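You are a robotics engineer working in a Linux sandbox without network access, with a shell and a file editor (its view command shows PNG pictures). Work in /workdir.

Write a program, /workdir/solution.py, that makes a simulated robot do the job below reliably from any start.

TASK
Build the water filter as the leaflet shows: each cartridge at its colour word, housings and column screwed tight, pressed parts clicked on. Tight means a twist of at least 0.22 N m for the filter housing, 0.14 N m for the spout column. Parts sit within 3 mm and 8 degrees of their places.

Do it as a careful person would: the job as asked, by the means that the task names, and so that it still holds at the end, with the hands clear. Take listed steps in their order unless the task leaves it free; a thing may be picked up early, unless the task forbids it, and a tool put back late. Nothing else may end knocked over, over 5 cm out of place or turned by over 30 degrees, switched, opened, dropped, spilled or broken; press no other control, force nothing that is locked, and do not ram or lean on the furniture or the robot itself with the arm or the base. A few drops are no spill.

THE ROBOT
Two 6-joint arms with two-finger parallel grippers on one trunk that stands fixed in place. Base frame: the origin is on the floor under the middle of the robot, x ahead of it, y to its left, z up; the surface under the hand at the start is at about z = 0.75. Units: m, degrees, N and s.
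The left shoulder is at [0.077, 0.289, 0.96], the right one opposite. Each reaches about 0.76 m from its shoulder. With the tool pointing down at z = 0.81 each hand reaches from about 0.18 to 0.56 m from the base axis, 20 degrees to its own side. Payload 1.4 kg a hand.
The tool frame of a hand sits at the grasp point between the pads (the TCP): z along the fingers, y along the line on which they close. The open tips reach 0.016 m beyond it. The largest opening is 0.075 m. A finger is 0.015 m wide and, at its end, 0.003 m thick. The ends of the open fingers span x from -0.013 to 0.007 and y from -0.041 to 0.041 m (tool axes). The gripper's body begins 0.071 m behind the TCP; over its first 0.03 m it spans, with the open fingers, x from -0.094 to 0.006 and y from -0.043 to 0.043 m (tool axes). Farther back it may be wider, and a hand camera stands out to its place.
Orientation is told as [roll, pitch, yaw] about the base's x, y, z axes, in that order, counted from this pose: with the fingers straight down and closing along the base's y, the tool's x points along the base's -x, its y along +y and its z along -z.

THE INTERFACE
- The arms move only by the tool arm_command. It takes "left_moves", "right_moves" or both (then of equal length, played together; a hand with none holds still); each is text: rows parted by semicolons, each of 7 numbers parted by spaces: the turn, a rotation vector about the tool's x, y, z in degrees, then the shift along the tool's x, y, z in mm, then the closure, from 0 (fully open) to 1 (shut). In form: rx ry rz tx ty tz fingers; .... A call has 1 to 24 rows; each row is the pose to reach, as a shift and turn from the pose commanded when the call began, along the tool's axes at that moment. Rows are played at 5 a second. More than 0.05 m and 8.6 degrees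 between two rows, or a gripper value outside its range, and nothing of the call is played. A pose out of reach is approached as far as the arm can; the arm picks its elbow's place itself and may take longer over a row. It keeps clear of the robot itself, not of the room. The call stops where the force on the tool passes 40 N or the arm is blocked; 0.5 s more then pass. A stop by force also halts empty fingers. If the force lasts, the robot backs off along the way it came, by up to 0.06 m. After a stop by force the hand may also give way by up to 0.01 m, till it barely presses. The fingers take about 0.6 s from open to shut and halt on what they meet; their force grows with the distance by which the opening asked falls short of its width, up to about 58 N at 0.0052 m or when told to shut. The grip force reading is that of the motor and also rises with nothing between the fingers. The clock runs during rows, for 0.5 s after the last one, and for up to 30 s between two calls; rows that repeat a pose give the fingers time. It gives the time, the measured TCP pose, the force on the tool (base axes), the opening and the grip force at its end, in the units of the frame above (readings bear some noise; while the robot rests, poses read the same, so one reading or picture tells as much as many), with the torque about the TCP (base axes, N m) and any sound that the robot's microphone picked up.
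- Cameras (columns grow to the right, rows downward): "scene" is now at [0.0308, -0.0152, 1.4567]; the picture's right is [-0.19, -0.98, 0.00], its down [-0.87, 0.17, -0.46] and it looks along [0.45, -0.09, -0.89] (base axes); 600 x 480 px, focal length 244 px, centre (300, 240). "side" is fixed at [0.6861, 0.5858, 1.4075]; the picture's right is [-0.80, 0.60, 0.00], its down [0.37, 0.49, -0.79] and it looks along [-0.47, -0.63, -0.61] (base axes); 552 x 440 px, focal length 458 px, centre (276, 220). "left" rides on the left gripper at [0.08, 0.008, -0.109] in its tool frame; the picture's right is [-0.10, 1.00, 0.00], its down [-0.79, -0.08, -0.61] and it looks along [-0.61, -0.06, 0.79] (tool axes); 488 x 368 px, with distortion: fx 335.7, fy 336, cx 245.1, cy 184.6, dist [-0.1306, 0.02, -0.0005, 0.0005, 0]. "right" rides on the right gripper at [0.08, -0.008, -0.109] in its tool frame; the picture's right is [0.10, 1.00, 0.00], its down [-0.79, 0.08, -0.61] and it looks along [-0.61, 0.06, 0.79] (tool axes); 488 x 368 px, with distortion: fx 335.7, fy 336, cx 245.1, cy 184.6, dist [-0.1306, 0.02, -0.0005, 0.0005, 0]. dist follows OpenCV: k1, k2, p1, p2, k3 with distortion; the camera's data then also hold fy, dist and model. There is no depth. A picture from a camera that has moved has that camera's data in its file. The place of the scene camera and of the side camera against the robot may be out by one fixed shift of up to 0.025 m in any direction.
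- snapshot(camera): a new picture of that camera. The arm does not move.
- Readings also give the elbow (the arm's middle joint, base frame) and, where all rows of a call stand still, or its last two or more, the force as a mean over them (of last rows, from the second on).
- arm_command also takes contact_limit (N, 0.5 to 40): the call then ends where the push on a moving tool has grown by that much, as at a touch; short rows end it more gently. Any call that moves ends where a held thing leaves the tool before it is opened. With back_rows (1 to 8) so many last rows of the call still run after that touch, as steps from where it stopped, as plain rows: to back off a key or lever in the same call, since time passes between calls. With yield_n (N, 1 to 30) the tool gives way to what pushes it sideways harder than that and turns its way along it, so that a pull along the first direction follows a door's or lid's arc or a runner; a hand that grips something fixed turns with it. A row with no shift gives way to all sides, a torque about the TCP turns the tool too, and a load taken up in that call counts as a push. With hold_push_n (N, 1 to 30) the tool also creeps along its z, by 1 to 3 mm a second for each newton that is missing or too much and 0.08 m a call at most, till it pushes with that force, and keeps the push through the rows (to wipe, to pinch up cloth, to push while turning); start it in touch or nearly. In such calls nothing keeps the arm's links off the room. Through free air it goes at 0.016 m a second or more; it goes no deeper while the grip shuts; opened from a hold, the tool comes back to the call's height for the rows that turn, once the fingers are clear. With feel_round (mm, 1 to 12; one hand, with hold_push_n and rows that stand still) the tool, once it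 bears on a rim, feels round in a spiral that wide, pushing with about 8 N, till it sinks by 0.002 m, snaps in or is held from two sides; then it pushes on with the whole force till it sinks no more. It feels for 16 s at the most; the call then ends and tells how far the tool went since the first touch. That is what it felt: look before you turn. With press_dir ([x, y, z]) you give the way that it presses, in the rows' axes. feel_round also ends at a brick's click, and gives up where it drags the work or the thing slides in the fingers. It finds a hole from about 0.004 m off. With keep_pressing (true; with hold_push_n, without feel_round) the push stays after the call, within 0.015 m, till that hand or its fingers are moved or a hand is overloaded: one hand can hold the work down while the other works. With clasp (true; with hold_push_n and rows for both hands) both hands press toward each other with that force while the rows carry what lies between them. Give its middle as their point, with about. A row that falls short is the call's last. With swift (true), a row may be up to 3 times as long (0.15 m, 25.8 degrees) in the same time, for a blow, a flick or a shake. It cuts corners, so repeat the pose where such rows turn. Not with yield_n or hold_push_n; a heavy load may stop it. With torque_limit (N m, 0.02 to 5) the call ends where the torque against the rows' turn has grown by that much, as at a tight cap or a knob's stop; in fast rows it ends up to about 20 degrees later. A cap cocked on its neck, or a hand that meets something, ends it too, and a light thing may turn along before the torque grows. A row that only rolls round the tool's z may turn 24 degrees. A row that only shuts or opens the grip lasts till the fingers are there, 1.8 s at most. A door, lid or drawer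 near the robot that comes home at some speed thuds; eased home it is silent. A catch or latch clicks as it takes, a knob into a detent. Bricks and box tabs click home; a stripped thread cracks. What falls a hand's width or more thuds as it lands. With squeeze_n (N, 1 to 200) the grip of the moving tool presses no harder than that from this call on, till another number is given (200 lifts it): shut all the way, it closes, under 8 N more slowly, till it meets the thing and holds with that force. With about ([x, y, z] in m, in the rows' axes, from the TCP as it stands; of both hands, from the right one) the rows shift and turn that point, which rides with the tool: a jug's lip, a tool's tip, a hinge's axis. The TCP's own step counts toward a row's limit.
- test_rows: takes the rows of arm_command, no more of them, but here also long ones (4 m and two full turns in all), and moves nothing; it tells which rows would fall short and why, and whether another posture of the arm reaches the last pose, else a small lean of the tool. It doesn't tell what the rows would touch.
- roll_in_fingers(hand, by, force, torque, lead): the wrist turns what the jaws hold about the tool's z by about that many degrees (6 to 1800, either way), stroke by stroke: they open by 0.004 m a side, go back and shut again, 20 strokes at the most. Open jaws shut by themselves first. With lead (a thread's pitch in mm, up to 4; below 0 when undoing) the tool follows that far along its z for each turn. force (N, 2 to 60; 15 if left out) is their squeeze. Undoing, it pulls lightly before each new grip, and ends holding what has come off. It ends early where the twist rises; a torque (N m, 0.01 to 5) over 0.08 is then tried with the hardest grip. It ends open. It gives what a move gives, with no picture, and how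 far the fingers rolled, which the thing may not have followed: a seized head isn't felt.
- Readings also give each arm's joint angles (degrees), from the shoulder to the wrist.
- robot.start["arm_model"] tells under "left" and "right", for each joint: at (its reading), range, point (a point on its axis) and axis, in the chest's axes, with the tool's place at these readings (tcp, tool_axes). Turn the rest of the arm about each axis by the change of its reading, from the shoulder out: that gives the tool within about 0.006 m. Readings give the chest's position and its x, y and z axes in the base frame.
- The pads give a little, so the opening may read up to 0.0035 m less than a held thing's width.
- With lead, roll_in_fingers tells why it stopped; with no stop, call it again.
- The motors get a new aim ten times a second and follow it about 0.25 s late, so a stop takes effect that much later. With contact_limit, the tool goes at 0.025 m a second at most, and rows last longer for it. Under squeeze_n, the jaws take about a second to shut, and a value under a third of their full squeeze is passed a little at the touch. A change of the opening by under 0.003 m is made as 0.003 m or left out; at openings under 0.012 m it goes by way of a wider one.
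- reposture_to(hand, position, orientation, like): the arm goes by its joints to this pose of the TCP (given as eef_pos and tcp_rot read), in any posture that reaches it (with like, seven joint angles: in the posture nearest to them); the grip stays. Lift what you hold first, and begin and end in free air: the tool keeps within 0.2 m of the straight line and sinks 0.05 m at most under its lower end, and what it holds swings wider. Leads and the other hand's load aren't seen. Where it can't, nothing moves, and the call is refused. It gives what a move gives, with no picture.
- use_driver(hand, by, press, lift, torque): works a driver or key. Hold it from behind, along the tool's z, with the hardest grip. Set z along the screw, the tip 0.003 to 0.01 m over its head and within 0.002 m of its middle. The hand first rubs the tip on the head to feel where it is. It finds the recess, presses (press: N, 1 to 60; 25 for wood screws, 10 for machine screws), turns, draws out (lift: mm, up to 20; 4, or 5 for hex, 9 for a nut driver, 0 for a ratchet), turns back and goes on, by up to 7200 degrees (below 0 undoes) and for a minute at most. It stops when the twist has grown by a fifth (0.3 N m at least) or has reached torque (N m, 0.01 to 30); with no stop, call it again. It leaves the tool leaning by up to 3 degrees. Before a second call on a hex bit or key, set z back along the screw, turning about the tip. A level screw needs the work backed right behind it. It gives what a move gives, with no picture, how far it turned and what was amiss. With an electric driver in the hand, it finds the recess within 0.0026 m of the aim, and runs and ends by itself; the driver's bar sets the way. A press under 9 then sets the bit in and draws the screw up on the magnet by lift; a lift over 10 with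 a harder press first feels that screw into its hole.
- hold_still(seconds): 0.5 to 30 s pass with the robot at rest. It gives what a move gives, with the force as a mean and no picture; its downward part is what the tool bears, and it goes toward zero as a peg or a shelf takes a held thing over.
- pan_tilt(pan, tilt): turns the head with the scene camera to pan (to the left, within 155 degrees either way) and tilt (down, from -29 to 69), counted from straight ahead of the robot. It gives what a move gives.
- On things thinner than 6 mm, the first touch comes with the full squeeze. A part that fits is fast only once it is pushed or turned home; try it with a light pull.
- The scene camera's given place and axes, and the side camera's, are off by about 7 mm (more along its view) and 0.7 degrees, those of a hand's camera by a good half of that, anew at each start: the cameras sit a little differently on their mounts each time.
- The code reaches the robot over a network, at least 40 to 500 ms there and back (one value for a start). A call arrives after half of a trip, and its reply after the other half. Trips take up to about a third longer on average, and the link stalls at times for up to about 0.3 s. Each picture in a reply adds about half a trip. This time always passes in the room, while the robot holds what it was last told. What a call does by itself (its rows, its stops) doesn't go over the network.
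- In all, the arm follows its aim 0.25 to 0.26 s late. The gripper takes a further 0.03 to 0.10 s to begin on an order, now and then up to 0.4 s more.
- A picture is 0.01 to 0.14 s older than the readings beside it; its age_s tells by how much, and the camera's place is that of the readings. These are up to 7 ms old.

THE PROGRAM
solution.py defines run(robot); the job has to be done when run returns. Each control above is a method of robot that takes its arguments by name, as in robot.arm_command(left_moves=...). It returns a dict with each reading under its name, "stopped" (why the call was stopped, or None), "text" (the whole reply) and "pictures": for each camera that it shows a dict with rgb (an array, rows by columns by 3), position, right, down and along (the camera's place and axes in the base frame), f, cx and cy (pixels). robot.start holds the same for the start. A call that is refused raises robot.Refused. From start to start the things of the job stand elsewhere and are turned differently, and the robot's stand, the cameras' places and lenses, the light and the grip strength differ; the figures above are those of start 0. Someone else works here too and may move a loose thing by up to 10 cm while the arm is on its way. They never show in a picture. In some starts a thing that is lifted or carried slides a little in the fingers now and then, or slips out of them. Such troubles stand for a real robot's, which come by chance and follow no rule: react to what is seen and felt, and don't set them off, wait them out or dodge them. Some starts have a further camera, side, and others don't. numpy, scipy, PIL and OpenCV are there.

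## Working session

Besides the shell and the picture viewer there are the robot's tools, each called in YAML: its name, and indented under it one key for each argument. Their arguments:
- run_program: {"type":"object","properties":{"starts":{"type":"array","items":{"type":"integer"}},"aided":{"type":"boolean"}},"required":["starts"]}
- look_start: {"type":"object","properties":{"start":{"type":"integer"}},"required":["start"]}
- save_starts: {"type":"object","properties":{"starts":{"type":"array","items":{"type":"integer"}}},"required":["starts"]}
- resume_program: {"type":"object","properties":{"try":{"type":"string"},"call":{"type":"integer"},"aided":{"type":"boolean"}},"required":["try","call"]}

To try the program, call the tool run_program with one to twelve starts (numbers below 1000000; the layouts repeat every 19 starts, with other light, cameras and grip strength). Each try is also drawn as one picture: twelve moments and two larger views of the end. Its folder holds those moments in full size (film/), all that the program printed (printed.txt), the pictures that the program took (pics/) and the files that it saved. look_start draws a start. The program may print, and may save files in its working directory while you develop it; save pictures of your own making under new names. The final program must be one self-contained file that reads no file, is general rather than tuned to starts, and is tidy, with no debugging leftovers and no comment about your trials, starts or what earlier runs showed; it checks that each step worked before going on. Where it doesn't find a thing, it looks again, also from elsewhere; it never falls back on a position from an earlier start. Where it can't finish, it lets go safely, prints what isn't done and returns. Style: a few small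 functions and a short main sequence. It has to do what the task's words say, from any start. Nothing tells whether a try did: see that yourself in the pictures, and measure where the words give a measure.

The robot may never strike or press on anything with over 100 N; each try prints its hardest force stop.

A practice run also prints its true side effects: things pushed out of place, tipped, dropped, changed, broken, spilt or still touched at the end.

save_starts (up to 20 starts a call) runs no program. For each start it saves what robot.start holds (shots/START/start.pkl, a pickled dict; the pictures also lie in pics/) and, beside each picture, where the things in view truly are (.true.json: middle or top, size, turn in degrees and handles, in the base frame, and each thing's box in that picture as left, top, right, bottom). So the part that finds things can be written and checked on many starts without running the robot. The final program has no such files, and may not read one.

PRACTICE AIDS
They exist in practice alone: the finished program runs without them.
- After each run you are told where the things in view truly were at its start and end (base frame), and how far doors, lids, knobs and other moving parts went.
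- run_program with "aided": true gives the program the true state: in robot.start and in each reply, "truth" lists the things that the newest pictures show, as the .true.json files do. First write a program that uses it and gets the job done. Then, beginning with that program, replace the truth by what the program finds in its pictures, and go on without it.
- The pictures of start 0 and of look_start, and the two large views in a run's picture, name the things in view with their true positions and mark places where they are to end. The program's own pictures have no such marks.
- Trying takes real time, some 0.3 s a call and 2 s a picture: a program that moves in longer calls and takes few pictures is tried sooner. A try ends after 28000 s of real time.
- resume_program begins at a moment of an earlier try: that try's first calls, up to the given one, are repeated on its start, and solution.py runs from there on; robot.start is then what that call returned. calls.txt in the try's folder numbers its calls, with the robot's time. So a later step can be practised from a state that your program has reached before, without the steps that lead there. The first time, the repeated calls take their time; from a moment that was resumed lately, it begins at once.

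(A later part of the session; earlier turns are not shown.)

run_program:
  starts: [163,182,171,157,167,165,153,154,158,159,170,162]
  aided: true

```text
start 163: the program ran to its end; ended at 1521 s after 739 calls; force stops 0; side effects: none; picture: runs/033_start163/film.png
truly, at the start (base frame, m): filter base middle [0.35, -0.04, 0.776], turned -90.0 degrees; housing seal middle [0.425, -0.246, 0.764], turned -168.0 degrees; sediment cartridge middle [0.268, 0.252, 0.808], turned -91.0 degrees; cartridge cap middle [0.175, 0.344, 0.761], turned -91.0 degrees; housing seal middle [0.405, -0.335, 0.763], turned -90.0 degrees; carbon cartridge middle [0.266, 0.162, 0.808], turned -91.0 degrees; cartridge cap middle [0.173, 0.255, 0.761], turned -91.0 degrees; housing seal middle [0.438, -0.418, 0.764], turned 46.0 degrees; mineral cartridge middle [0.27, 0.342, 0.808], turned -91.0 degrees; cartridge cap middle [0.171, 0.165, 0.761], turned -91.0 degrees; inlet strainer middle [0.205, -0.235, 0.764], turned -90.0 degrees; flow limiter middle [0.3, -0.235, 0.764], turned -90.0 degrees; filter housing middle [0.487, 0.331, 0.816], turned -117.0 degrees; filter housing middle [0.368, 0.25, 0.82], turned -91.0 degrees; filter housing middle [0.366, 0.16, 0.82], turned -91.0 degrees; inlet elbow middle [0.213, -0.3, 0.772], turned -90.0 degrees
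truly, at the end (base frame, m): filter base middle [0.347, -0.039, 0.776], turned -88.0 degrees; housing seal middle [0.373, -0.12, 0.782], turned 163.0 degrees; sediment cartridge middle [0.367, 0.044, 0.834], turned -107.0 degrees; cartridge cap middle [0.369, -0.038, 0.887], turned -58.0 degrees; housing seal middle [0.37, -0.038, 0.782], turned 13.0 degrees; carbon cartridge middle [0.369, -0.038, 0.834], turned -107.0 degrees; cartridge cap middle [0.368, 0.044, 0.887], turned 132.0 degrees; housing seal middle [0.368, 0.044, 0.782], turned 170.0 degrees; mineral cartridge middle [0.371, -0.12, 0.834], turned 177.0 degrees; cartridge cap middle [0.371, -0.121, 0.887], turned 119.0 degrees; inlet strainer middle [0.304, 0.001, 0.79], turned 44.0 degrees; flow limiter middle [0.307, -0.082, 0.79], turned -89.0 degrees; filter housing middle [0.367, 0.044, 0.851], turned -150.0 degrees; filter housing middle [0.37, -0.038, 0.851], turned -130.0 degrees; filter housing middle [0.372, -0.12, 0.851], turned -100.0 degrees; inlet elbow middle [0.298, 0.001, 0.799], turned -89.0 degrees

start 182: the program ran to its end; ended at 1726 s after 733 calls; force stops 0; side effects: none; picture: runs/033_start182/film.png
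truly, at the start (base frame, m): filter base middle [0.35, -0.04, 0.776], turned -90.0 degrees; housing seal middle [0.425, -0.246, 0.764], turned -168.0 degrees; sediment cartridge middle [0.268, 0.252, 0.808], turned -91.0 degrees; cartridge cap middle [0.175, 0.344, 0.761], turned -91.0 degrees; housing seal middle [0.405, -0.335, 0.763], turned -90.0 degrees; carbon cartridge middle [0.266, 0.162, 0.808], turned -91.0 degrees; cartridge cap middle [0.173, 0.255, 0.761], turned -91.0 degrees; housing seal middle [0.438, -0.418, 0.764], turned 46.0 degrees; mineral cartridge middle [0.27, 0.342, 0.808], turned -91.0 degrees; inlet strainer middle [0.205, -0.235, 0.764], turned -90.0 degrees; flow limiter middle [0.3, -0.235, 0.764], turned -90.0 degrees; filter housing middle [0.487, 0.331, 0.816], turned -117.0 degrees; filter housing middle [0.368, 0.25, 0.82], turned -91.0 degrees; filter housing middle [0.366, 0.16, 0.82], turned -91.0 degrees; inlet elbow middle [0.213, -0.3, 0.772], turned -90.0 degrees; spout column middle [0.295, -0.297, 0.79], turned 165.0 degrees
truly, at the end (base frame, m): filter base middle [0.347, -0.04, 0.776], turned -90.0 degrees; housing seal middle [0.37, -0.122, 0.782], turned 145.0 degrees; sediment cartridge middle [0.369, 0.041, 0.834], turned -107.0 degrees; cartridge cap middle [0.369, -0.041, 0.887], turned -46.0 degrees; housing seal middle [0.369, -0.04, 0.782], turned 18.0 degrees; carbon cartridge middle [0.369, -0.04, 0.834], turned -107.0 degrees; cartridge cap middle [0.369, 0.041, 0.887], turned -32.0 degrees; housing seal middle [0.37, 0.041, 0.782], turned 167.0 degrees; mineral cartridge middle [0.37, -0.122, 0.834], turned -138.0 degrees; cartridge cap middle [0.37, -0.122, 0.887], turned 119.0 degrees; inlet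 strainer middle [0.306, 0.0, 0.79], turned 46.0 degrees; flow limiter middle [0.306, -0.081, 0.79], turned -78.0 degrees; filter housing middle [0.37, 0.042, 0.851], turned -157.0 degrees; filter housing middle [0.37, -0.04, 0.851], turned -130.0 degrees; filter housing middle [0.369, -0.122, 0.851], turned -115.0 degrees; inlet elbow middle [0.299, 0.001, 0.799], turned -92.0 degrees

start 171: the program ran to its end; ended at 1880 s after 791 calls; force stops 0; side effects: none; picture: runs/033_start171/film.png
truly, at the start (base frame, m): filter base middle [0.35, -0.09, 0.776], turned -90.0 degrees; housing seal middle [0.384, -0.273, 0.76], turned 130.0 degrees; sediment cartridge middle [0.3, 0.205, 0.808], turned -90.0 degrees; cartridge cap middle [0.205, 0.295, 0.761], turned -90.0 degrees; housing seal middle [0.411, -0.383, 0.763], turned -91.0 degrees; carbon cartridge middle [0.3, 0.115, 0.808], turned -90.0 degrees; cartridge cap middle [0.205, 0.205, 0.761], turned -90.0 degrees; housing seal middle [0.384, -0.475, 0.762], turned -113.0 degrees; mineral cartridge middle [0.3, 0.295, 0.808], turned -90.0 degrees; cartridge cap middle [0.205, 0.115, 0.761], turned -90.0 degrees; inlet strainer middle [0.213, -0.28, 0.764], turned -91.0 degrees; flow limiter middle [0.308, -0.281, 0.764], turned -91.0 degrees; filter housing middle [0.425, 0.299, 0.82], turned -16.0 degrees; filter housing middle [0.519, 0.199, 0.816], turned 158.0 degrees; filter housing middle [0.4, 0.115, 0.82], turned -90.0 degrees; inlet elbow middle [0.22, -0.345, 0.772], turned -91.0 degrees
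truly, at the end (base frame, m): filter base middle [0.341, -0.092, 0.776], turned -93.0 degrees; housing seal middle [0.359, -0.175, 0.782], turned 87.0 degrees; sediment cartridge middle [0.369, -0.011, 0.834], turned -106.0 degrees; cartridge cap middle [0.369, -0.011, 0.887], turned -106.0 degrees; housing seal middle [0.365, -0.093, 0.782], turned 9.0 degrees; carbon cartridge middle [0.363, -0.093, 0.834], turned -105.0 degrees; cartridge cap middle [0.363, -0.094, 0.887], turned 151.0 degrees; housing seal middle [0.369, -0.012, 0.782], turned 7.0 degrees; mineral cartridge middle [0.359, -0.175, 0.834], turned -120.0 degrees; cartridge cap middle [0.359, -0.174, 0.887], turned -136.0 degrees; filter housing middle [0.369, -0.012, 0.851], turned -70.0 degrees; filter housing middle [0.364, -0.093, 0.851], turned 104.0 degrees; filter housing middle [0.359, -0.175, 0.851], turned -100.0 degrees; inlet elbow middle [0.296, -0.048, 0.799], turned -94.0 degrees; spout column middle [0.298, -0.13, 0.817], turned -35.0 degrees; swivel spout middle [0.269, -0.129, 0.885], turned -93.0 degrees

start 157: the program ran to its end; ended at 1749 s after 800 calls; force stops 0; side effects: none; picture: runs/033_start157/film.png
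truly, at the start (base frame, m): filter base middle [0.387, -0.032, 0.776], turned 3.0 degrees; housing seal middle [0.378, -0.204, 0.76], turned 30.0 degrees; sediment cartridge middle [0.3, 0.303, 0.808], turned -93.0 degrees; cartridge cap middle [0.21, 0.398, 0.761], turned -93.0 degrees; housing seal middle [0.405, -0.285, 0.763], turned -90.0 degrees; carbon cartridge middle [0.296, 0.213, 0.808], turned -93.0 degrees; cartridge cap middle [0.205, 0.308, 0.761], turned -93.0 degrees; housing seal middle [0.405, -0.375, 0.763], turned -90.0 degrees; mineral cartridge middle [0.305, 0.393, 0.808], turned -93.0 degrees; cartridge cap middle [0.201, 0.218, 0.761], turned -93.0 degrees; inlet strainer middle [0.205, -0.185, 0.764], turned -90.0 degrees; flow limiter middle [0.3, -0.185, 0.764], turned -90.0 degrees; filter housing middle [0.428, 0.479, 0.816], turned -66.0 degrees; filter housing middle [0.4, 0.298, 0.82], turned -93.0 degrees; filter housing middle [0.395, 0.208, 0.82], turned -93.0 degrees; inlet elbow middle [0.213, -0.25, 0.772], turned -90.0 degrees
truly, at the end (base frame, m): filter base middle [0.381, -0.022, 0.776], turned 9.0 degrees; housing seal middle [0.298, -0.012, 0.782], turned 20.0 degrees; sediment cartridge middle [0.296, -0.011, 0.834], turned -138.0 degrees; cartridge cap middle [0.459, 0.013, 0.887], turned 133.0 degrees; housing seal middle [0.378, 0.001, 0.782], turned -114.0 degrees; carbon cartridge middle [0.377, 0.001, 0.834], turned -123.0 degrees; cartridge cap middle [0.377, 0.001, 0.887], turned 177.0 degrees; housing seal middle [0.459, 0.014, 0.782], turned 19.0 degrees; mineral cartridge middle [0.459, 0.013, 0.834], turned -137.0 degrees; filter housing middle [0.459, 0.014, 0.851], turned -121.0 degrees; filter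 housing middle [0.378, 0.001, 0.851], turned -116.0 degrees; filter housing middle [0.297, -0.011, 0.851], turned -135.0 degrees; inlet elbow middle [0.348, -0.075, 0.799], turned 9.0 degrees; spout column middle [0.428, -0.056, 0.817], turned 5.0 degrees; swivel spout middle [0.433, -0.085, 0.885], turned 10.0 degrees; valve knob middle [0.486, -0.047, 0.79], turned -61.0 degrees

start 167: the program ran to its end; ended at 1524 s after 772 calls; force stops 0; side effects: none; picture: runs/033_start167/film.png
truly, at the start (base frame, m): filter base middle [0.4, -0.04, 0.776], turned -90.0 degrees; housing seal middle [0.421, -0.238, 0.763], turned -88.0 degrees; sediment cartridge middle [0.349, 0.255, 0.808], turned -88.0 degrees; cartridge cap middle [0.251, 0.341, 0.761], turned -88.0 degrees; housing seal middle [0.425, -0.328, 0.763], turned -88.0 degrees; carbon cartridge middle [0.353, 0.165, 0.808], turned -88.0 degrees; cartridge cap middle [0.254, 0.251, 0.761], turned -88.0 degrees; housing seal middle [0.428, -0.418, 0.763], turned -88.0 degrees; mineral cartridge middle [0.345, 0.345, 0.808], turned -88.0 degrees; cartridge cap middle [0.258, 0.161, 0.761], turned -88.0 degrees; inlet strainer middle [0.221, -0.235, 0.764], turned -88.0 degrees; flow limiter middle [0.316, -0.231, 0.764], turned -88.0 degrees; filter housing middle [0.421, 0.355, 0.82], turned 141.0 degrees; filter housing middle [0.449, 0.259, 0.82], turned -88.0 degrees; filter housing middle [0.453, 0.169, 0.82], turned -88.0 degrees; inlet elbow middle [0.231, -0.299, 0.772], turned -88.0 degrees
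truly, at the end (base frame, m): filter base middle [0.387, -0.04, 0.776], turned -89.0 degrees; housing seal middle [0.411, -0.121, 0.782], turned -130.0 degrees; sediment cartridge middle [0.409, 0.043, 0.834], turned -133.0 degrees; cartridge cap middle [0.409, 0.044, 0.887], turned 165.0 degrees; housing seal middle [0.41, -0.039, 0.782], turned 22.0 degrees; carbon cartridge middle [0.41, -0.039, 0.834], turned -118.0 degrees; cartridge cap middle [0.409, -0.039, 0.887], turned -118.0 degrees; housing seal middle [0.409, 0.042, 0.782], turned 31.0 degrees; mineral cartridge middle [0.411, -0.121, 0.834], turned -147.0 degrees; cartridge cap middle [0.41, -0.121, 0.887], turned -132.0 degrees; inlet strainer middle [0.346, 0.0, 0.79], turned -14.0 degrees; flow limiter middle [0.348, -0.081, 0.79], turned -54.0 degrees; filter housing middle [0.409, 0.043, 0.851], turned 44.0 degrees; filter housing middle [0.41, -0.039, 0.851], turned -130.0 degrees; filter housing middle [0.412, -0.121, 0.851], turned -97.0 degrees; inlet elbow middle [0.339, 0.001, 0.799], turned -89.0 degrees

start 165: the program ran to its end; ended at 1726 s after 752 calls; force stops 0; side effects: none; picture: runs/033_start165/film.png
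truly, at the start (base frame, m): filter base middle [0.55, -0.09, 0.776], turned -90.0 degrees; housing seal middle [0.552, -0.286, 0.76], turned -36.0 degrees; sediment cartridge middle [0.5, 0.205, 0.808], turned -90.0 degrees; cartridge cap middle [0.405, 0.295, 0.761], turned -90.0 degrees; housing seal middle [0.589, -0.382, 0.763], turned -90.0 degrees; carbon cartridge middle [0.5, 0.115, 0.808], turned -90.0 degrees; cartridge cap middle [0.405, 0.205, 0.761], turned -90.0 degrees; housing seal middle [0.556, -0.471, 0.762], turned 88.0 degrees; mineral cartridge middle [0.5, 0.295, 0.808], turned -90.0 degrees; cartridge cap middle [0.405, 0.115, 0.761], turned -90.0 degrees; inlet strainer middle [0.39, -0.281, 0.764], turned -90.0 degrees; flow limiter middle [0.485, -0.282, 0.764], turned -90.0 degrees; filter housing middle [0.743, 0.346, 0.816], turned 118.0 degrees; filter housing middle [0.706, 0.204, 0.816], turned 6.0 degrees; filter housing middle [0.6, 0.115, 0.82], turned -90.0 degrees; inlet elbow middle [0.397, -0.346, 0.772], turned -90.0 degrees
truly, at the end (base frame, m): filter base middle [0.541, -0.09, 0.776], turned -92.0 degrees; housing seal middle [0.562, -0.172, 0.782], turned -108.0 degrees; sediment cartridge middle [0.566, -0.009, 0.834], turned -105.0 degrees; cartridge cap middle [0.566, -0.008, 0.887], turned -120.0 degrees; housing seal middle [0.564, -0.091, 0.782], turned -6.0 degrees; carbon cartridge middle [0.563, -0.09, 0.834], turned -123.0 degrees; cartridge cap middle [0.564, -0.09, 0.887], turned -138.0 degrees; housing seal middle [0.566, -0.009, 0.782], turned -161.0 degrees; mineral cartridge middle [0.562, -0.173, 0.834], turned -131.0 degrees; cartridge cap middle [0.561, -0.173, 0.887], turned -120.0 degrees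; filter housing middle [0.566, -0.008, 0.851], turned 91.0 degrees; filter housing middle [0.564, -0.09, 0.851], turned -5.0 degrees; filter housing middle [0.561, -0.172, 0.851], turned -106.0 degrees; inlet elbow middle [0.494, -0.047, 0.799], turned -92.0 degrees; spout column middle [0.498, -0.129, 0.817], turned -58.0 degrees; swivel spout middle [0.469, -0.128, 0.885], turned -92.0 degrees

start 153: the program ran to its end; ended at 1789 s after 847 calls; force stops 0; side effects: none; picture: runs/033_start153/film.png
truly, at the start (base frame, m): filter base middle [0.55, -0.14, 0.776], turned -90.0 degrees; housing seal middle [0.59, -0.348, 0.763], turned -91.0 degrees; sediment cartridge middle [0.49, 0.153, 0.808], turned -88.0 degrees; cartridge cap middle [0.392, 0.239, 0.761], turned -88.0 degrees; housing seal middle [0.664, -0.197, 0.752], turned 16.0 degrees; carbon cartridge middle [0.493, 0.063, 0.808], turned -88.0 degrees; cartridge cap middle [0.395, 0.149, 0.761], turned -88.0 degrees; housing seal middle [0.586, -0.528, 0.763], turned -91.0 degrees; mineral cartridge middle [0.486, 0.243, 0.808], turned -88.0 degrees; cartridge cap middle [0.398, 0.059, 0.761], turned -88.0 degrees; inlet strainer middle [0.391, -0.334, 0.764], turned -91.0 degrees; flow limiter middle [0.486, -0.336, 0.764], turned -91.0 degrees; filter housing middle [0.609, 0.269, 0.82], turned -164.0 degrees; filter housing middle [0.59, 0.157, 0.82], turned -88.0 degrees; filter housing middle [0.593, 0.067, 0.82], turned -88.0 degrees; inlet elbow middle [0.397, -0.399, 0.772], turned -91.0 degrees
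truly, at the end (base frame, m): filter base middle [0.547, -0.141, 0.776], turned -91.0 degrees; housing seal middle [0.567, -0.223, 0.782], turned -12.0 degrees; sediment cartridge middle [0.571, -0.059, 0.834], turned -118.0 degrees; cartridge cap middle [0.571, -0.059, 0.887], turned -104.0 degrees; housing seal middle [0.569, -0.142, 0.782], turned 5.0 degrees; carbon cartridge middle [0.57, -0.141, 0.834], turned -101.0 degrees; cartridge cap middle [0.571, -0.141, 0.887], turned -116.0 degrees; housing seal middle [0.572, -0.06, 0.782], turned 1.0 degrees; mineral cartridge middle [0.567, -0.223, 0.834], turned -102.0 degrees; cartridge cap middle [0.568, -0.224, 0.887], turned -132.0 degrees; filter housing middle [0.571, -0.059, 0.851], turned 156.0 degrees; filter housing middle [0.57, -0.141, 0.851], turned -112.0 degrees; filter housing middle [0.568, -0.223, 0.851], turned -96.0 degrees; inlet elbow middle [0.5, -0.099, 0.799], turned -91.0 degrees; spout column middle [0.505, -0.181, 0.817], turned -132.0 degrees; swivel spout middle [0.475, -0.18, 0.885], turned -92.0 degrees

start 154: the program ran to its end; ended at 1661 s after 711 calls; force stops 0; side effects: none; picture: runs/033_start154/film.png
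truly, at the start (base frame, m): filter base middle [0.5, -0.14, 0.776], turned -90.0 degrees; housing seal middle [0.555, -0.345, 0.763], turned -90.0 degrees; sediment cartridge middle [0.45, 0.155, 0.808], turned -90.0 degrees; cartridge cap middle [0.355, 0.245, 0.761], turned -90.0 degrees; housing seal middle [0.555, -0.435, 0.763], turned -90.0 degrees; carbon cartridge middle [0.45, 0.065, 0.808], turned -90.0 degrees; cartridge cap middle [0.355, 0.155, 0.761], turned -90.0 degrees; housing seal middle [0.545, -0.55, 0.761], turned -75.0 degrees; mineral cartridge middle [0.45, 0.245, 0.808], turned -90.0 degrees; cartridge cap middle [0.355, 0.065, 0.761], turned -90.0 degrees; inlet strainer middle [0.355, -0.335, 0.764], turned -90.0 degrees; flow limiter middle [0.45, -0.335, 0.764], turned -90.0 degrees; filter housing middle [0.527, 0.238, 0.82], turned -117.0 degrees; filter housing middle [0.658, 0.18, 0.816], turned 36.0 degrees; filter housing middle [0.55, 0.065, 0.82], turned -90.0 degrees; inlet elbow middle [0.363, -0.4, 0.772], turned -90.0 degrees
truly, at the end (base frame, m): filter base middle [0.495, -0.142, 0.776], turned -92.0 degrees; housing seal middle [0.514, -0.225, 0.782], turned -15.0 degrees; sediment cartridge middle [0.52, -0.061, 0.834], turned -123.0 degrees; cartridge cap middle [0.52, -0.061, 0.887], turned -123.0 degrees; housing seal middle [0.518, -0.142, 0.782], turned -19.0 degrees; carbon cartridge middle [0.518, -0.144, 0.834], turned -120.0 degrees; cartridge cap middle [0.517, -0.144, 0.887], turned -135.0 degrees; housing seal middle [0.521, -0.061, 0.782], turned 41.0 degrees; mineral cartridge middle [0.516, -0.225, 0.834], turned -105.0 degrees; cartridge cap middle [0.516, -0.225, 0.887], turned -120.0 degrees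; filter housing middle [0.521, -0.061, 0.851], turned -128.0 degrees; filter housing middle [0.518, -0.143, 0.851], turned 10.0 degrees; filter housing middle [0.515, -0.225, 0.851], turned -99.0 degrees; inlet elbow middle [0.448, -0.099, 0.799], turned -92.0 degrees; spout column middle [0.452, -0.182, 0.817], turned -139.0 degrees; swivel spout middle [0.423, -0.181, 0.885], turned -92.0 degrees

start 158: the program ran to its end; ended at 1265 s after 623 calls; force stops 0; side effects: none; picture: runs/033_start158/film.png
truly, at the start (base frame, m): filter base middle [0.45, -0.19, 0.776], turned -90.0 degrees; housing seal middle [0.463, -0.371, 0.76], turned 65.0 degrees; sediment cartridge middle [0.4, 0.105, 0.808], turned -90.0 degrees; cartridge cap middle [0.305, 0.195, 0.761], turned -90.0 degrees; housing seal middle [0.489, -0.484, 0.763], turned -90.0 degrees; carbon cartridge middle [0.4, 0.015, 0.808], turned -90.0 degrees; cartridge cap middle [0.305, 0.105, 0.761], turned -90.0 degrees; housing seal middle [0.489, -0.596, 0.763], turned 170.0 degrees; mineral cartridge middle [0.4, 0.195, 0.808], turned -90.0 degrees; cartridge cap middle [0.305, 0.015, 0.761], turned -90.0 degrees; inlet strainer middle [0.289, -0.385, 0.764], turned -90.0 degrees; flow limiter middle [0.384, -0.384, 0.764], turned -90.0 degrees; filter housing middle [0.489, 0.184, 0.82], turned -179.0 degrees; filter housing middle [0.617, 0.101, 0.816], turned -116.0 degrees; filter housing middle [0.5, 0.015, 0.82], turned -90.0 degrees; inlet elbow middle [0.297, -0.45, 0.772], turned -90.0 degrees
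truly, at the end (base frame, m): filter base middle [0.443, -0.193, 0.776], turned -93.0 degrees; housing seal middle [0.462, -0.276, 0.782], turned 145.0 degrees; sediment cartridge middle [0.47, -0.112, 0.834], turned -119.0 degrees; cartridge cap middle [0.47, -0.112, 0.887], turned -119.0 degrees; housing seal middle [0.466, -0.193, 0.782], turned 3.0 degrees; carbon cartridge middle [0.466, -0.194, 0.834], turned -120.0 degrees; cartridge cap middle [0.465, -0.195, 0.887], turned -135.0 degrees; housing seal middle [0.47, -0.113, 0.782], turned -85.0 degrees; mineral cartridge middle [0.462, -0.275, 0.834], turned -149.0 degrees; cartridge cap middle [0.463, -0.276, 0.887], turned -135.0 degrees; filter housing middle [0.466, -0.194, 0.851], turned 157.0 degrees; filter housing middle [0.47, -0.112, 0.851], turned -141.0 degrees; filter housing middle [0.462, -0.276, 0.851], turned -99.0 degrees; inlet elbow middle [0.397, -0.15, 0.799], turned -94.0 degrees; spout column middle [0.4, -0.232, 0.817], turned -120.0 degrees; swivel spout middle [0.371, -0.23, 0.885], turned -93.0 degrees

start 159: the program ran to its end; ended at 1444 s after 713 calls; force stops 0; side effects: none; picture: runs/033_start159/film.png
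truly, at the start (base frame, m): filter base middle [0.552, -0.147, 0.776], turned -89.0 degrees; housing seal middle [0.623, -0.35, 0.762], turned 33.0 degrees; sediment cartridge middle [0.492, 0.163, 0.808], turned -95.0 degrees; cartridge cap middle [0.406, 0.262, 0.761], turned -95.0 degrees; housing seal middle [0.605, -0.435, 0.763], turned -90.0 degrees; carbon cartridge middle [0.484, 0.074, 0.808], turned -95.0 degrees; cartridge cap middle [0.398, 0.172, 0.761], turned -95.0 degrees; housing seal middle [0.645, -0.523, 0.764], turned 17.0 degrees; mineral cartridge middle [0.501, 0.253, 0.808], turned -95.0 degrees; cartridge cap middle [0.389, 0.083, 0.761], turned -95.0 degrees; inlet strainer middle [0.405, -0.335, 0.764], turned -90.0 degrees; flow limiter middle [0.5, -0.335, 0.764], turned -90.0 degrees; filter housing middle [0.712, 0.237, 0.816], turned 32.0 degrees; filter housing middle [0.592, 0.222, 0.82], turned -106.0 degrees; filter housing middle [0.583, 0.064, 0.82], turned -95.0 degrees; inlet elbow middle [0.413, -0.4, 0.772], turned -90.0 degrees
truly, at the end (base frame, m): filter base middle [0.55, -0.146, 0.776], turned -88.0 degrees; housing seal middle [0.575, -0.228, 0.782], turned 104.0 degrees; sediment cartridge middle [0.57, -0.064, 0.834], turned -127.0 degrees; cartridge cap middle [0.57, -0.064, 0.887], turned -127.0 degrees; housing seal middle [0.573, -0.146, 0.782], turned 7.0 degrees; carbon cartridge middle [0.573, -0.146, 0.834], turned -126.0 degrees; cartridge cap middle [0.572, -0.146, 0.887], turned -148.0 degrees; housing seal middle [0.57, -0.064, 0.782], turned 84.0 degrees; mineral cartridge middle [0.575, -0.228, 0.834], turned -140.0 degrees; cartridge cap middle [0.575, -0.228, 0.887], turned -126.0 degrees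; inlet strainer middle [0.508, -0.106, 0.79], turned -62.0 degrees; filter housing middle [0.57, -0.064, 0.851], turned 14.0 degrees; filter housing middle [0.573, -0.146, 0.851], turned -175.0 degrees; filter housing middle [0.575, -0.228, 0.851], turned -106.0 degrees; inlet elbow middle [0.5, -0.107, 0.799], turned -88.0 degrees; spout column middle [0.51, -0.189, 0.817], turned -45.0 degrees

start 170: the program ran to its end; ended at 1500 s after 663 calls; force stops 0; side effects: none; picture: runs/033_start170/film.png
truly, at the start (base frame, m): filter base middle [0.5, -0.14, 0.776], turned -90.0 degrees; housing seal middle [0.611, -0.219, 0.752], turned 175.0 degrees; sediment cartridge middle [0.426, 0.152, 0.808], turned -89.0 degrees; cartridge cap middle [0.33, 0.24, 0.761], turned -89.0 degrees; housing seal middle [0.565, -0.355, 0.764], turned -63.0 degrees; carbon cartridge middle [0.428, 0.062, 0.808], turned -89.0 degrees; cartridge cap middle [0.331, 0.15, 0.761], turned -89.0 degrees; housing seal middle [0.512, -0.529, 0.762], turned -113.0 degrees; mineral cartridge middle [0.425, 0.242, 0.808], turned -89.0 degrees; cartridge cap middle [0.333, 0.06, 0.761], turned -89.0 degrees; inlet strainer middle [0.332, -0.334, 0.764], turned -91.0 degrees; flow limiter middle [0.427, -0.335, 0.764], turned -91.0 degrees; filter housing middle [0.506, 0.244, 0.82], turned -127.0 degrees; filter housing middle [0.526, 0.153, 0.82], turned -89.0 degrees; filter housing middle [0.528, 0.063, 0.82], turned -89.0 degrees; inlet elbow middle [0.339, -0.399, 0.772], turned -91.0 degrees
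truly, at the end (base frame, m): filter base middle [0.496, -0.139, 0.776], turned -88.0 degrees; housing seal middle [0.519, -0.139, 0.782], turned 142.0 degrees; sediment cartridge middle [0.516, -0.056, 0.834], turned -107.0 degrees; cartridge cap middle [0.516, -0.057, 0.887], turned -122.0 degrees; housing seal middle [0.522, -0.22, 0.782], turned 14.0 degrees; carbon cartridge middle [0.519, -0.138, 0.834], turned -119.0 degrees; cartridge cap middle [0.52, -0.138, 0.887], turned -134.0 degrees; housing seal middle [0.517, -0.056, 0.782], turned -5.0 degrees; mineral cartridge middle [0.522, -0.22, 0.834], turned -104.0 degrees; cartridge cap middle [0.521, -0.22, 0.887], turned -119.0 degrees; filter housing middle [0.517, -0.057, 0.851], turned -136.0 degrees; filter housing middle [0.519, -0.139, 0.851], turned -115.0 degrees; filter housing middle [0.522, -0.221, 0.851], turned -113.0 degrees; inlet elbow middle [0.447, -0.1, 0.799], turned -89.0 degrees; spout column middle [0.456, -0.181, 0.817], turned -31.0 degrees; swivel spout middle [0.427, -0.183, 0.885], turned -88.0 degrees

start 162: the program ran to its end; ended at 1806 s after 717 calls; force stops 0; side effects: none; picture: runs/033_start162/film.png
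truly, at the start (base frame, m): filter base middle [0.45, -0.14, 0.776], turned -90.0 degrees; housing seal middle [0.541, -0.323, 0.764], turned 19.0 degrees; sediment cartridge middle [0.378, 0.169, 0.808], turned -96.0 degrees; cartridge cap middle [0.292, 0.268, 0.761], turned -96.0 degrees; housing seal middle [0.513, -0.413, 0.76], turned 96.0 degrees; carbon cartridge middle [0.368, 0.08, 0.808], turned -96.0 degrees; cartridge cap middle [0.283, 0.179, 0.761], turned -96.0 degrees; housing seal middle [0.542, -0.528, 0.764], turned 15.0 degrees; mineral cartridge middle [0.387, 0.259, 0.808], turned -96.0 degrees; cartridge cap middle [0.274, 0.089, 0.761], turned -96.0 degrees; inlet strainer middle [0.303, -0.341, 0.764], turned -87.0 degrees; flow limiter middle [0.398, -0.337, 0.764], turned -87.0 degrees; filter housing middle [0.605, 0.211, 0.816], turned -11.0 degrees; filter housing middle [0.477, 0.159, 0.82], turned -96.0 degrees; filter housing middle [0.468, 0.07, 0.82], turned -96.0 degrees; inlet elbow middle [0.314, -0.405, 0.772], turned -87.0 degrees
truly, at the end (base frame, m): filter base middle [0.447, -0.139, 0.776], turned -88.0 degrees; housing seal middle [0.473, -0.219, 0.782], turned -31.0 degrees; sediment cartridge middle [0.467, -0.057, 0.834], turned -110.0 degrees; cartridge cap middle [0.468, -0.057, 0.887], turned -82.0 degrees; housing seal middle [0.47, -0.139, 0.782], turned 174.0 degrees; carbon cartridge middle [0.47, -0.138, 0.834], turned -131.0 degrees; cartridge cap middle [0.47, -0.138, 0.887], turned -142.0 degrees; housing seal middle [0.467, -0.057, 0.782], turned 110.0 degrees; mineral cartridge middle [0.472, -0.221, 0.834], turned -141.0 degrees; cartridge cap middle [0.471, -0.221, 0.887], turned -141.0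 degrees; inlet strainer middle [0.404, -0.098, 0.79], turned 1.0 degrees; flow limiter middle [0.407, -0.181, 0.79], turned -42.0 degrees; filter housing middle [0.467, -0.056, 0.851], turned -17.0 degrees; filter housing middle [0.47, -0.138, 0.851], turned -149.0 degrees; filter housing middle [0.472, -0.22, 0.851], turned -116.0 degrees; inlet elbow middle [0.398, -0.099, 0.799], turned -88.0 degrees
```

```bash
cd /workdir; ls; cat sm.sh; ./sm.sh 033 2>&1 | cut -c1-220 | head -150
```

```text
__pycache__
b.sh
ba.pkl
ba.py
ba2.pkl
ba2.py
blob.py
calls.py
cm.pkl
core0.py
cov.py
cov2.py
cov3.py
dev.py
e1.py
e2.py
e3.py
e4.py
e5.py
ed.py
em.py
em2.py
em3.py
exp.py
fi.py
fr.py
fs.py
k2.py
kfit.py
kin.py
lay.py
mkwords.py
mos.py
off.py
old
p2.py
p3.py
pics
prof.py
reach.py
runs
sf.py
sf2.py
shots
sm.sh
solution.py
src
src_v1
src_v2
src_v3
src_v4
src_v5
src_v6
src_v7
src_v8
st.py
st.sh
start0
t1.py
t10.py
t11.py
t12.py
t13.py
t14.py
t15.py
t16.py
t17.py
t18.py
t19.py
t2.py
t20.py
t21.py
t22.py
t23.py
t24.py
t25.py
t26.py
t27.py
t28.py
t29.py
t3.py
t30.py
t31.py
t32.py
t33.py
t34.py
t35.py
t36.py
t37.py
t38.py
t39.py
t4.py
t40.py
t41.py
t42.py
t43.py
t44.py
t45.py
t46.py
t47.py
t48.py
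t49.py
t5.py
t50.py
t51.py
t52.py
t53.py
t54.py
t55.py
t56.py
t57.py
t58.py
t59.py
t6.py
t60.py
t61.py
t62.py
t63.py
t7.py
t8.py
t9.py
tri.py
trunkB.pkl
trunkC.pkl
trunkD.pkl
v
vis.py
x1.py
x2.py
x3.py
x4.py
#!/bin/bash
for d in runs/$1_*; do echo "$(basename $d | cut -d_ -f2) $(tail -1 $d/dev.txt | cut -c1-40) $(awk '/^MARK/{k=$5} /MISHAP|SLID|NOT THERE|MISSING|Traceback|ROUTE|turn back|LYING|leant|stopped in/{print k": "substr($0,3,75)}' $d/dev.txt | sed 's/#[0-9]* [0-9]*s//; s/  */ /g' | uniq -c | sed 's/^ *1 //; s/^ *//' | head -12 | tr '\n' '|')"; done
start153 END 847 t=1789 cpu 123 rss 273 : MISSING white cartridge|: MISSING seal|3: MISSING seal|4: MISHAP the fingers missed the orange cartridge|17: stopped in row 4 (right hand): the arm was blocked; the comman|
start154 END 711 t=1661 cpu 111 rss 273 3: MISHAP the fingers missed the seal|15: NOT THERE|
start157 END 800 t=1749 cpu 167 rss 265 2 3: MISHAP the arm was blocked|
start158 END 623 t=1265 cpu 101 rss 274 
start159 END 713 t=1444 cpu 117 rss 274 3: MISHAP the fingers missed the seal|2 4: MISHAP the orange cartridge does not lie well in the fingers|
start162 END 717 t=1806 cpu 109 rss 273 1: MISHAP the fingers missed the seal|2: MISHAP the fingers missed the seal|5: SLID 26.4|
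start163 END 739 t=1521 cpu 211 rss 263 7: MISHAP the arm was blocked|
start165 END 752 t=1726 cpu 107 rss 272 2: MISHAP the seal did not lie down round its collar|17: stopped in row 4 (right hand): the arm was blocked; the comman|
start167 END 772 t=1524 cpu 109 rss 265 1: stopped in row 9 (right hand): the held thing left the tool; th|1: MISHAP the arm was blocked|
start170 END 663 t=1500 cpu 100 rss 273 3: ROUTE margin -52.0 [array([ 0.5, -0.1, 0.9]), array([ 0.5, -0.1, 0.9]), |17: stopped in row 4 (right hand): the arm was blocked; the comman|
start171 END 791 t=1880 cpu 228 rss 268 1: stopped in row 12 (left hand): the held thing left the tool; th|1: stopped in row 10 (left hand): the held thing left the tool; th|1: MISHAP the seal did not lie down round its 
start182 END 733 t=1725 cpu 215 rss 265 7: MISHAP the arm was blocked|9: MISHAP the arm was blocked|
```

```bash
cd /workdir; wc -l src/*; cat b.sh
```

```text
      0 src/__pycache__
    169 src/a_geometry.py
     26 src/b_words.py
      1 src/blob.py
    169 src/c_view.py
    144 src/d_rig.py
     69 src/dev.py
    230 src/e_hand.py
    155 src/f_shapes.py
    131 src/g_find.py
    307 src/h_bench.py
    172 src/i_plan.py
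    452 src/j_skills.py
     43 src/k_job.py
      0 src/words.txt
   2068 total
#!/bin/bash
cd /workdir; cat src/[a-z]_*.py src/dev.py "$@" > solution.py; python3 -m py_compile solution.pywc: src/__pycache__: Is a directory
```

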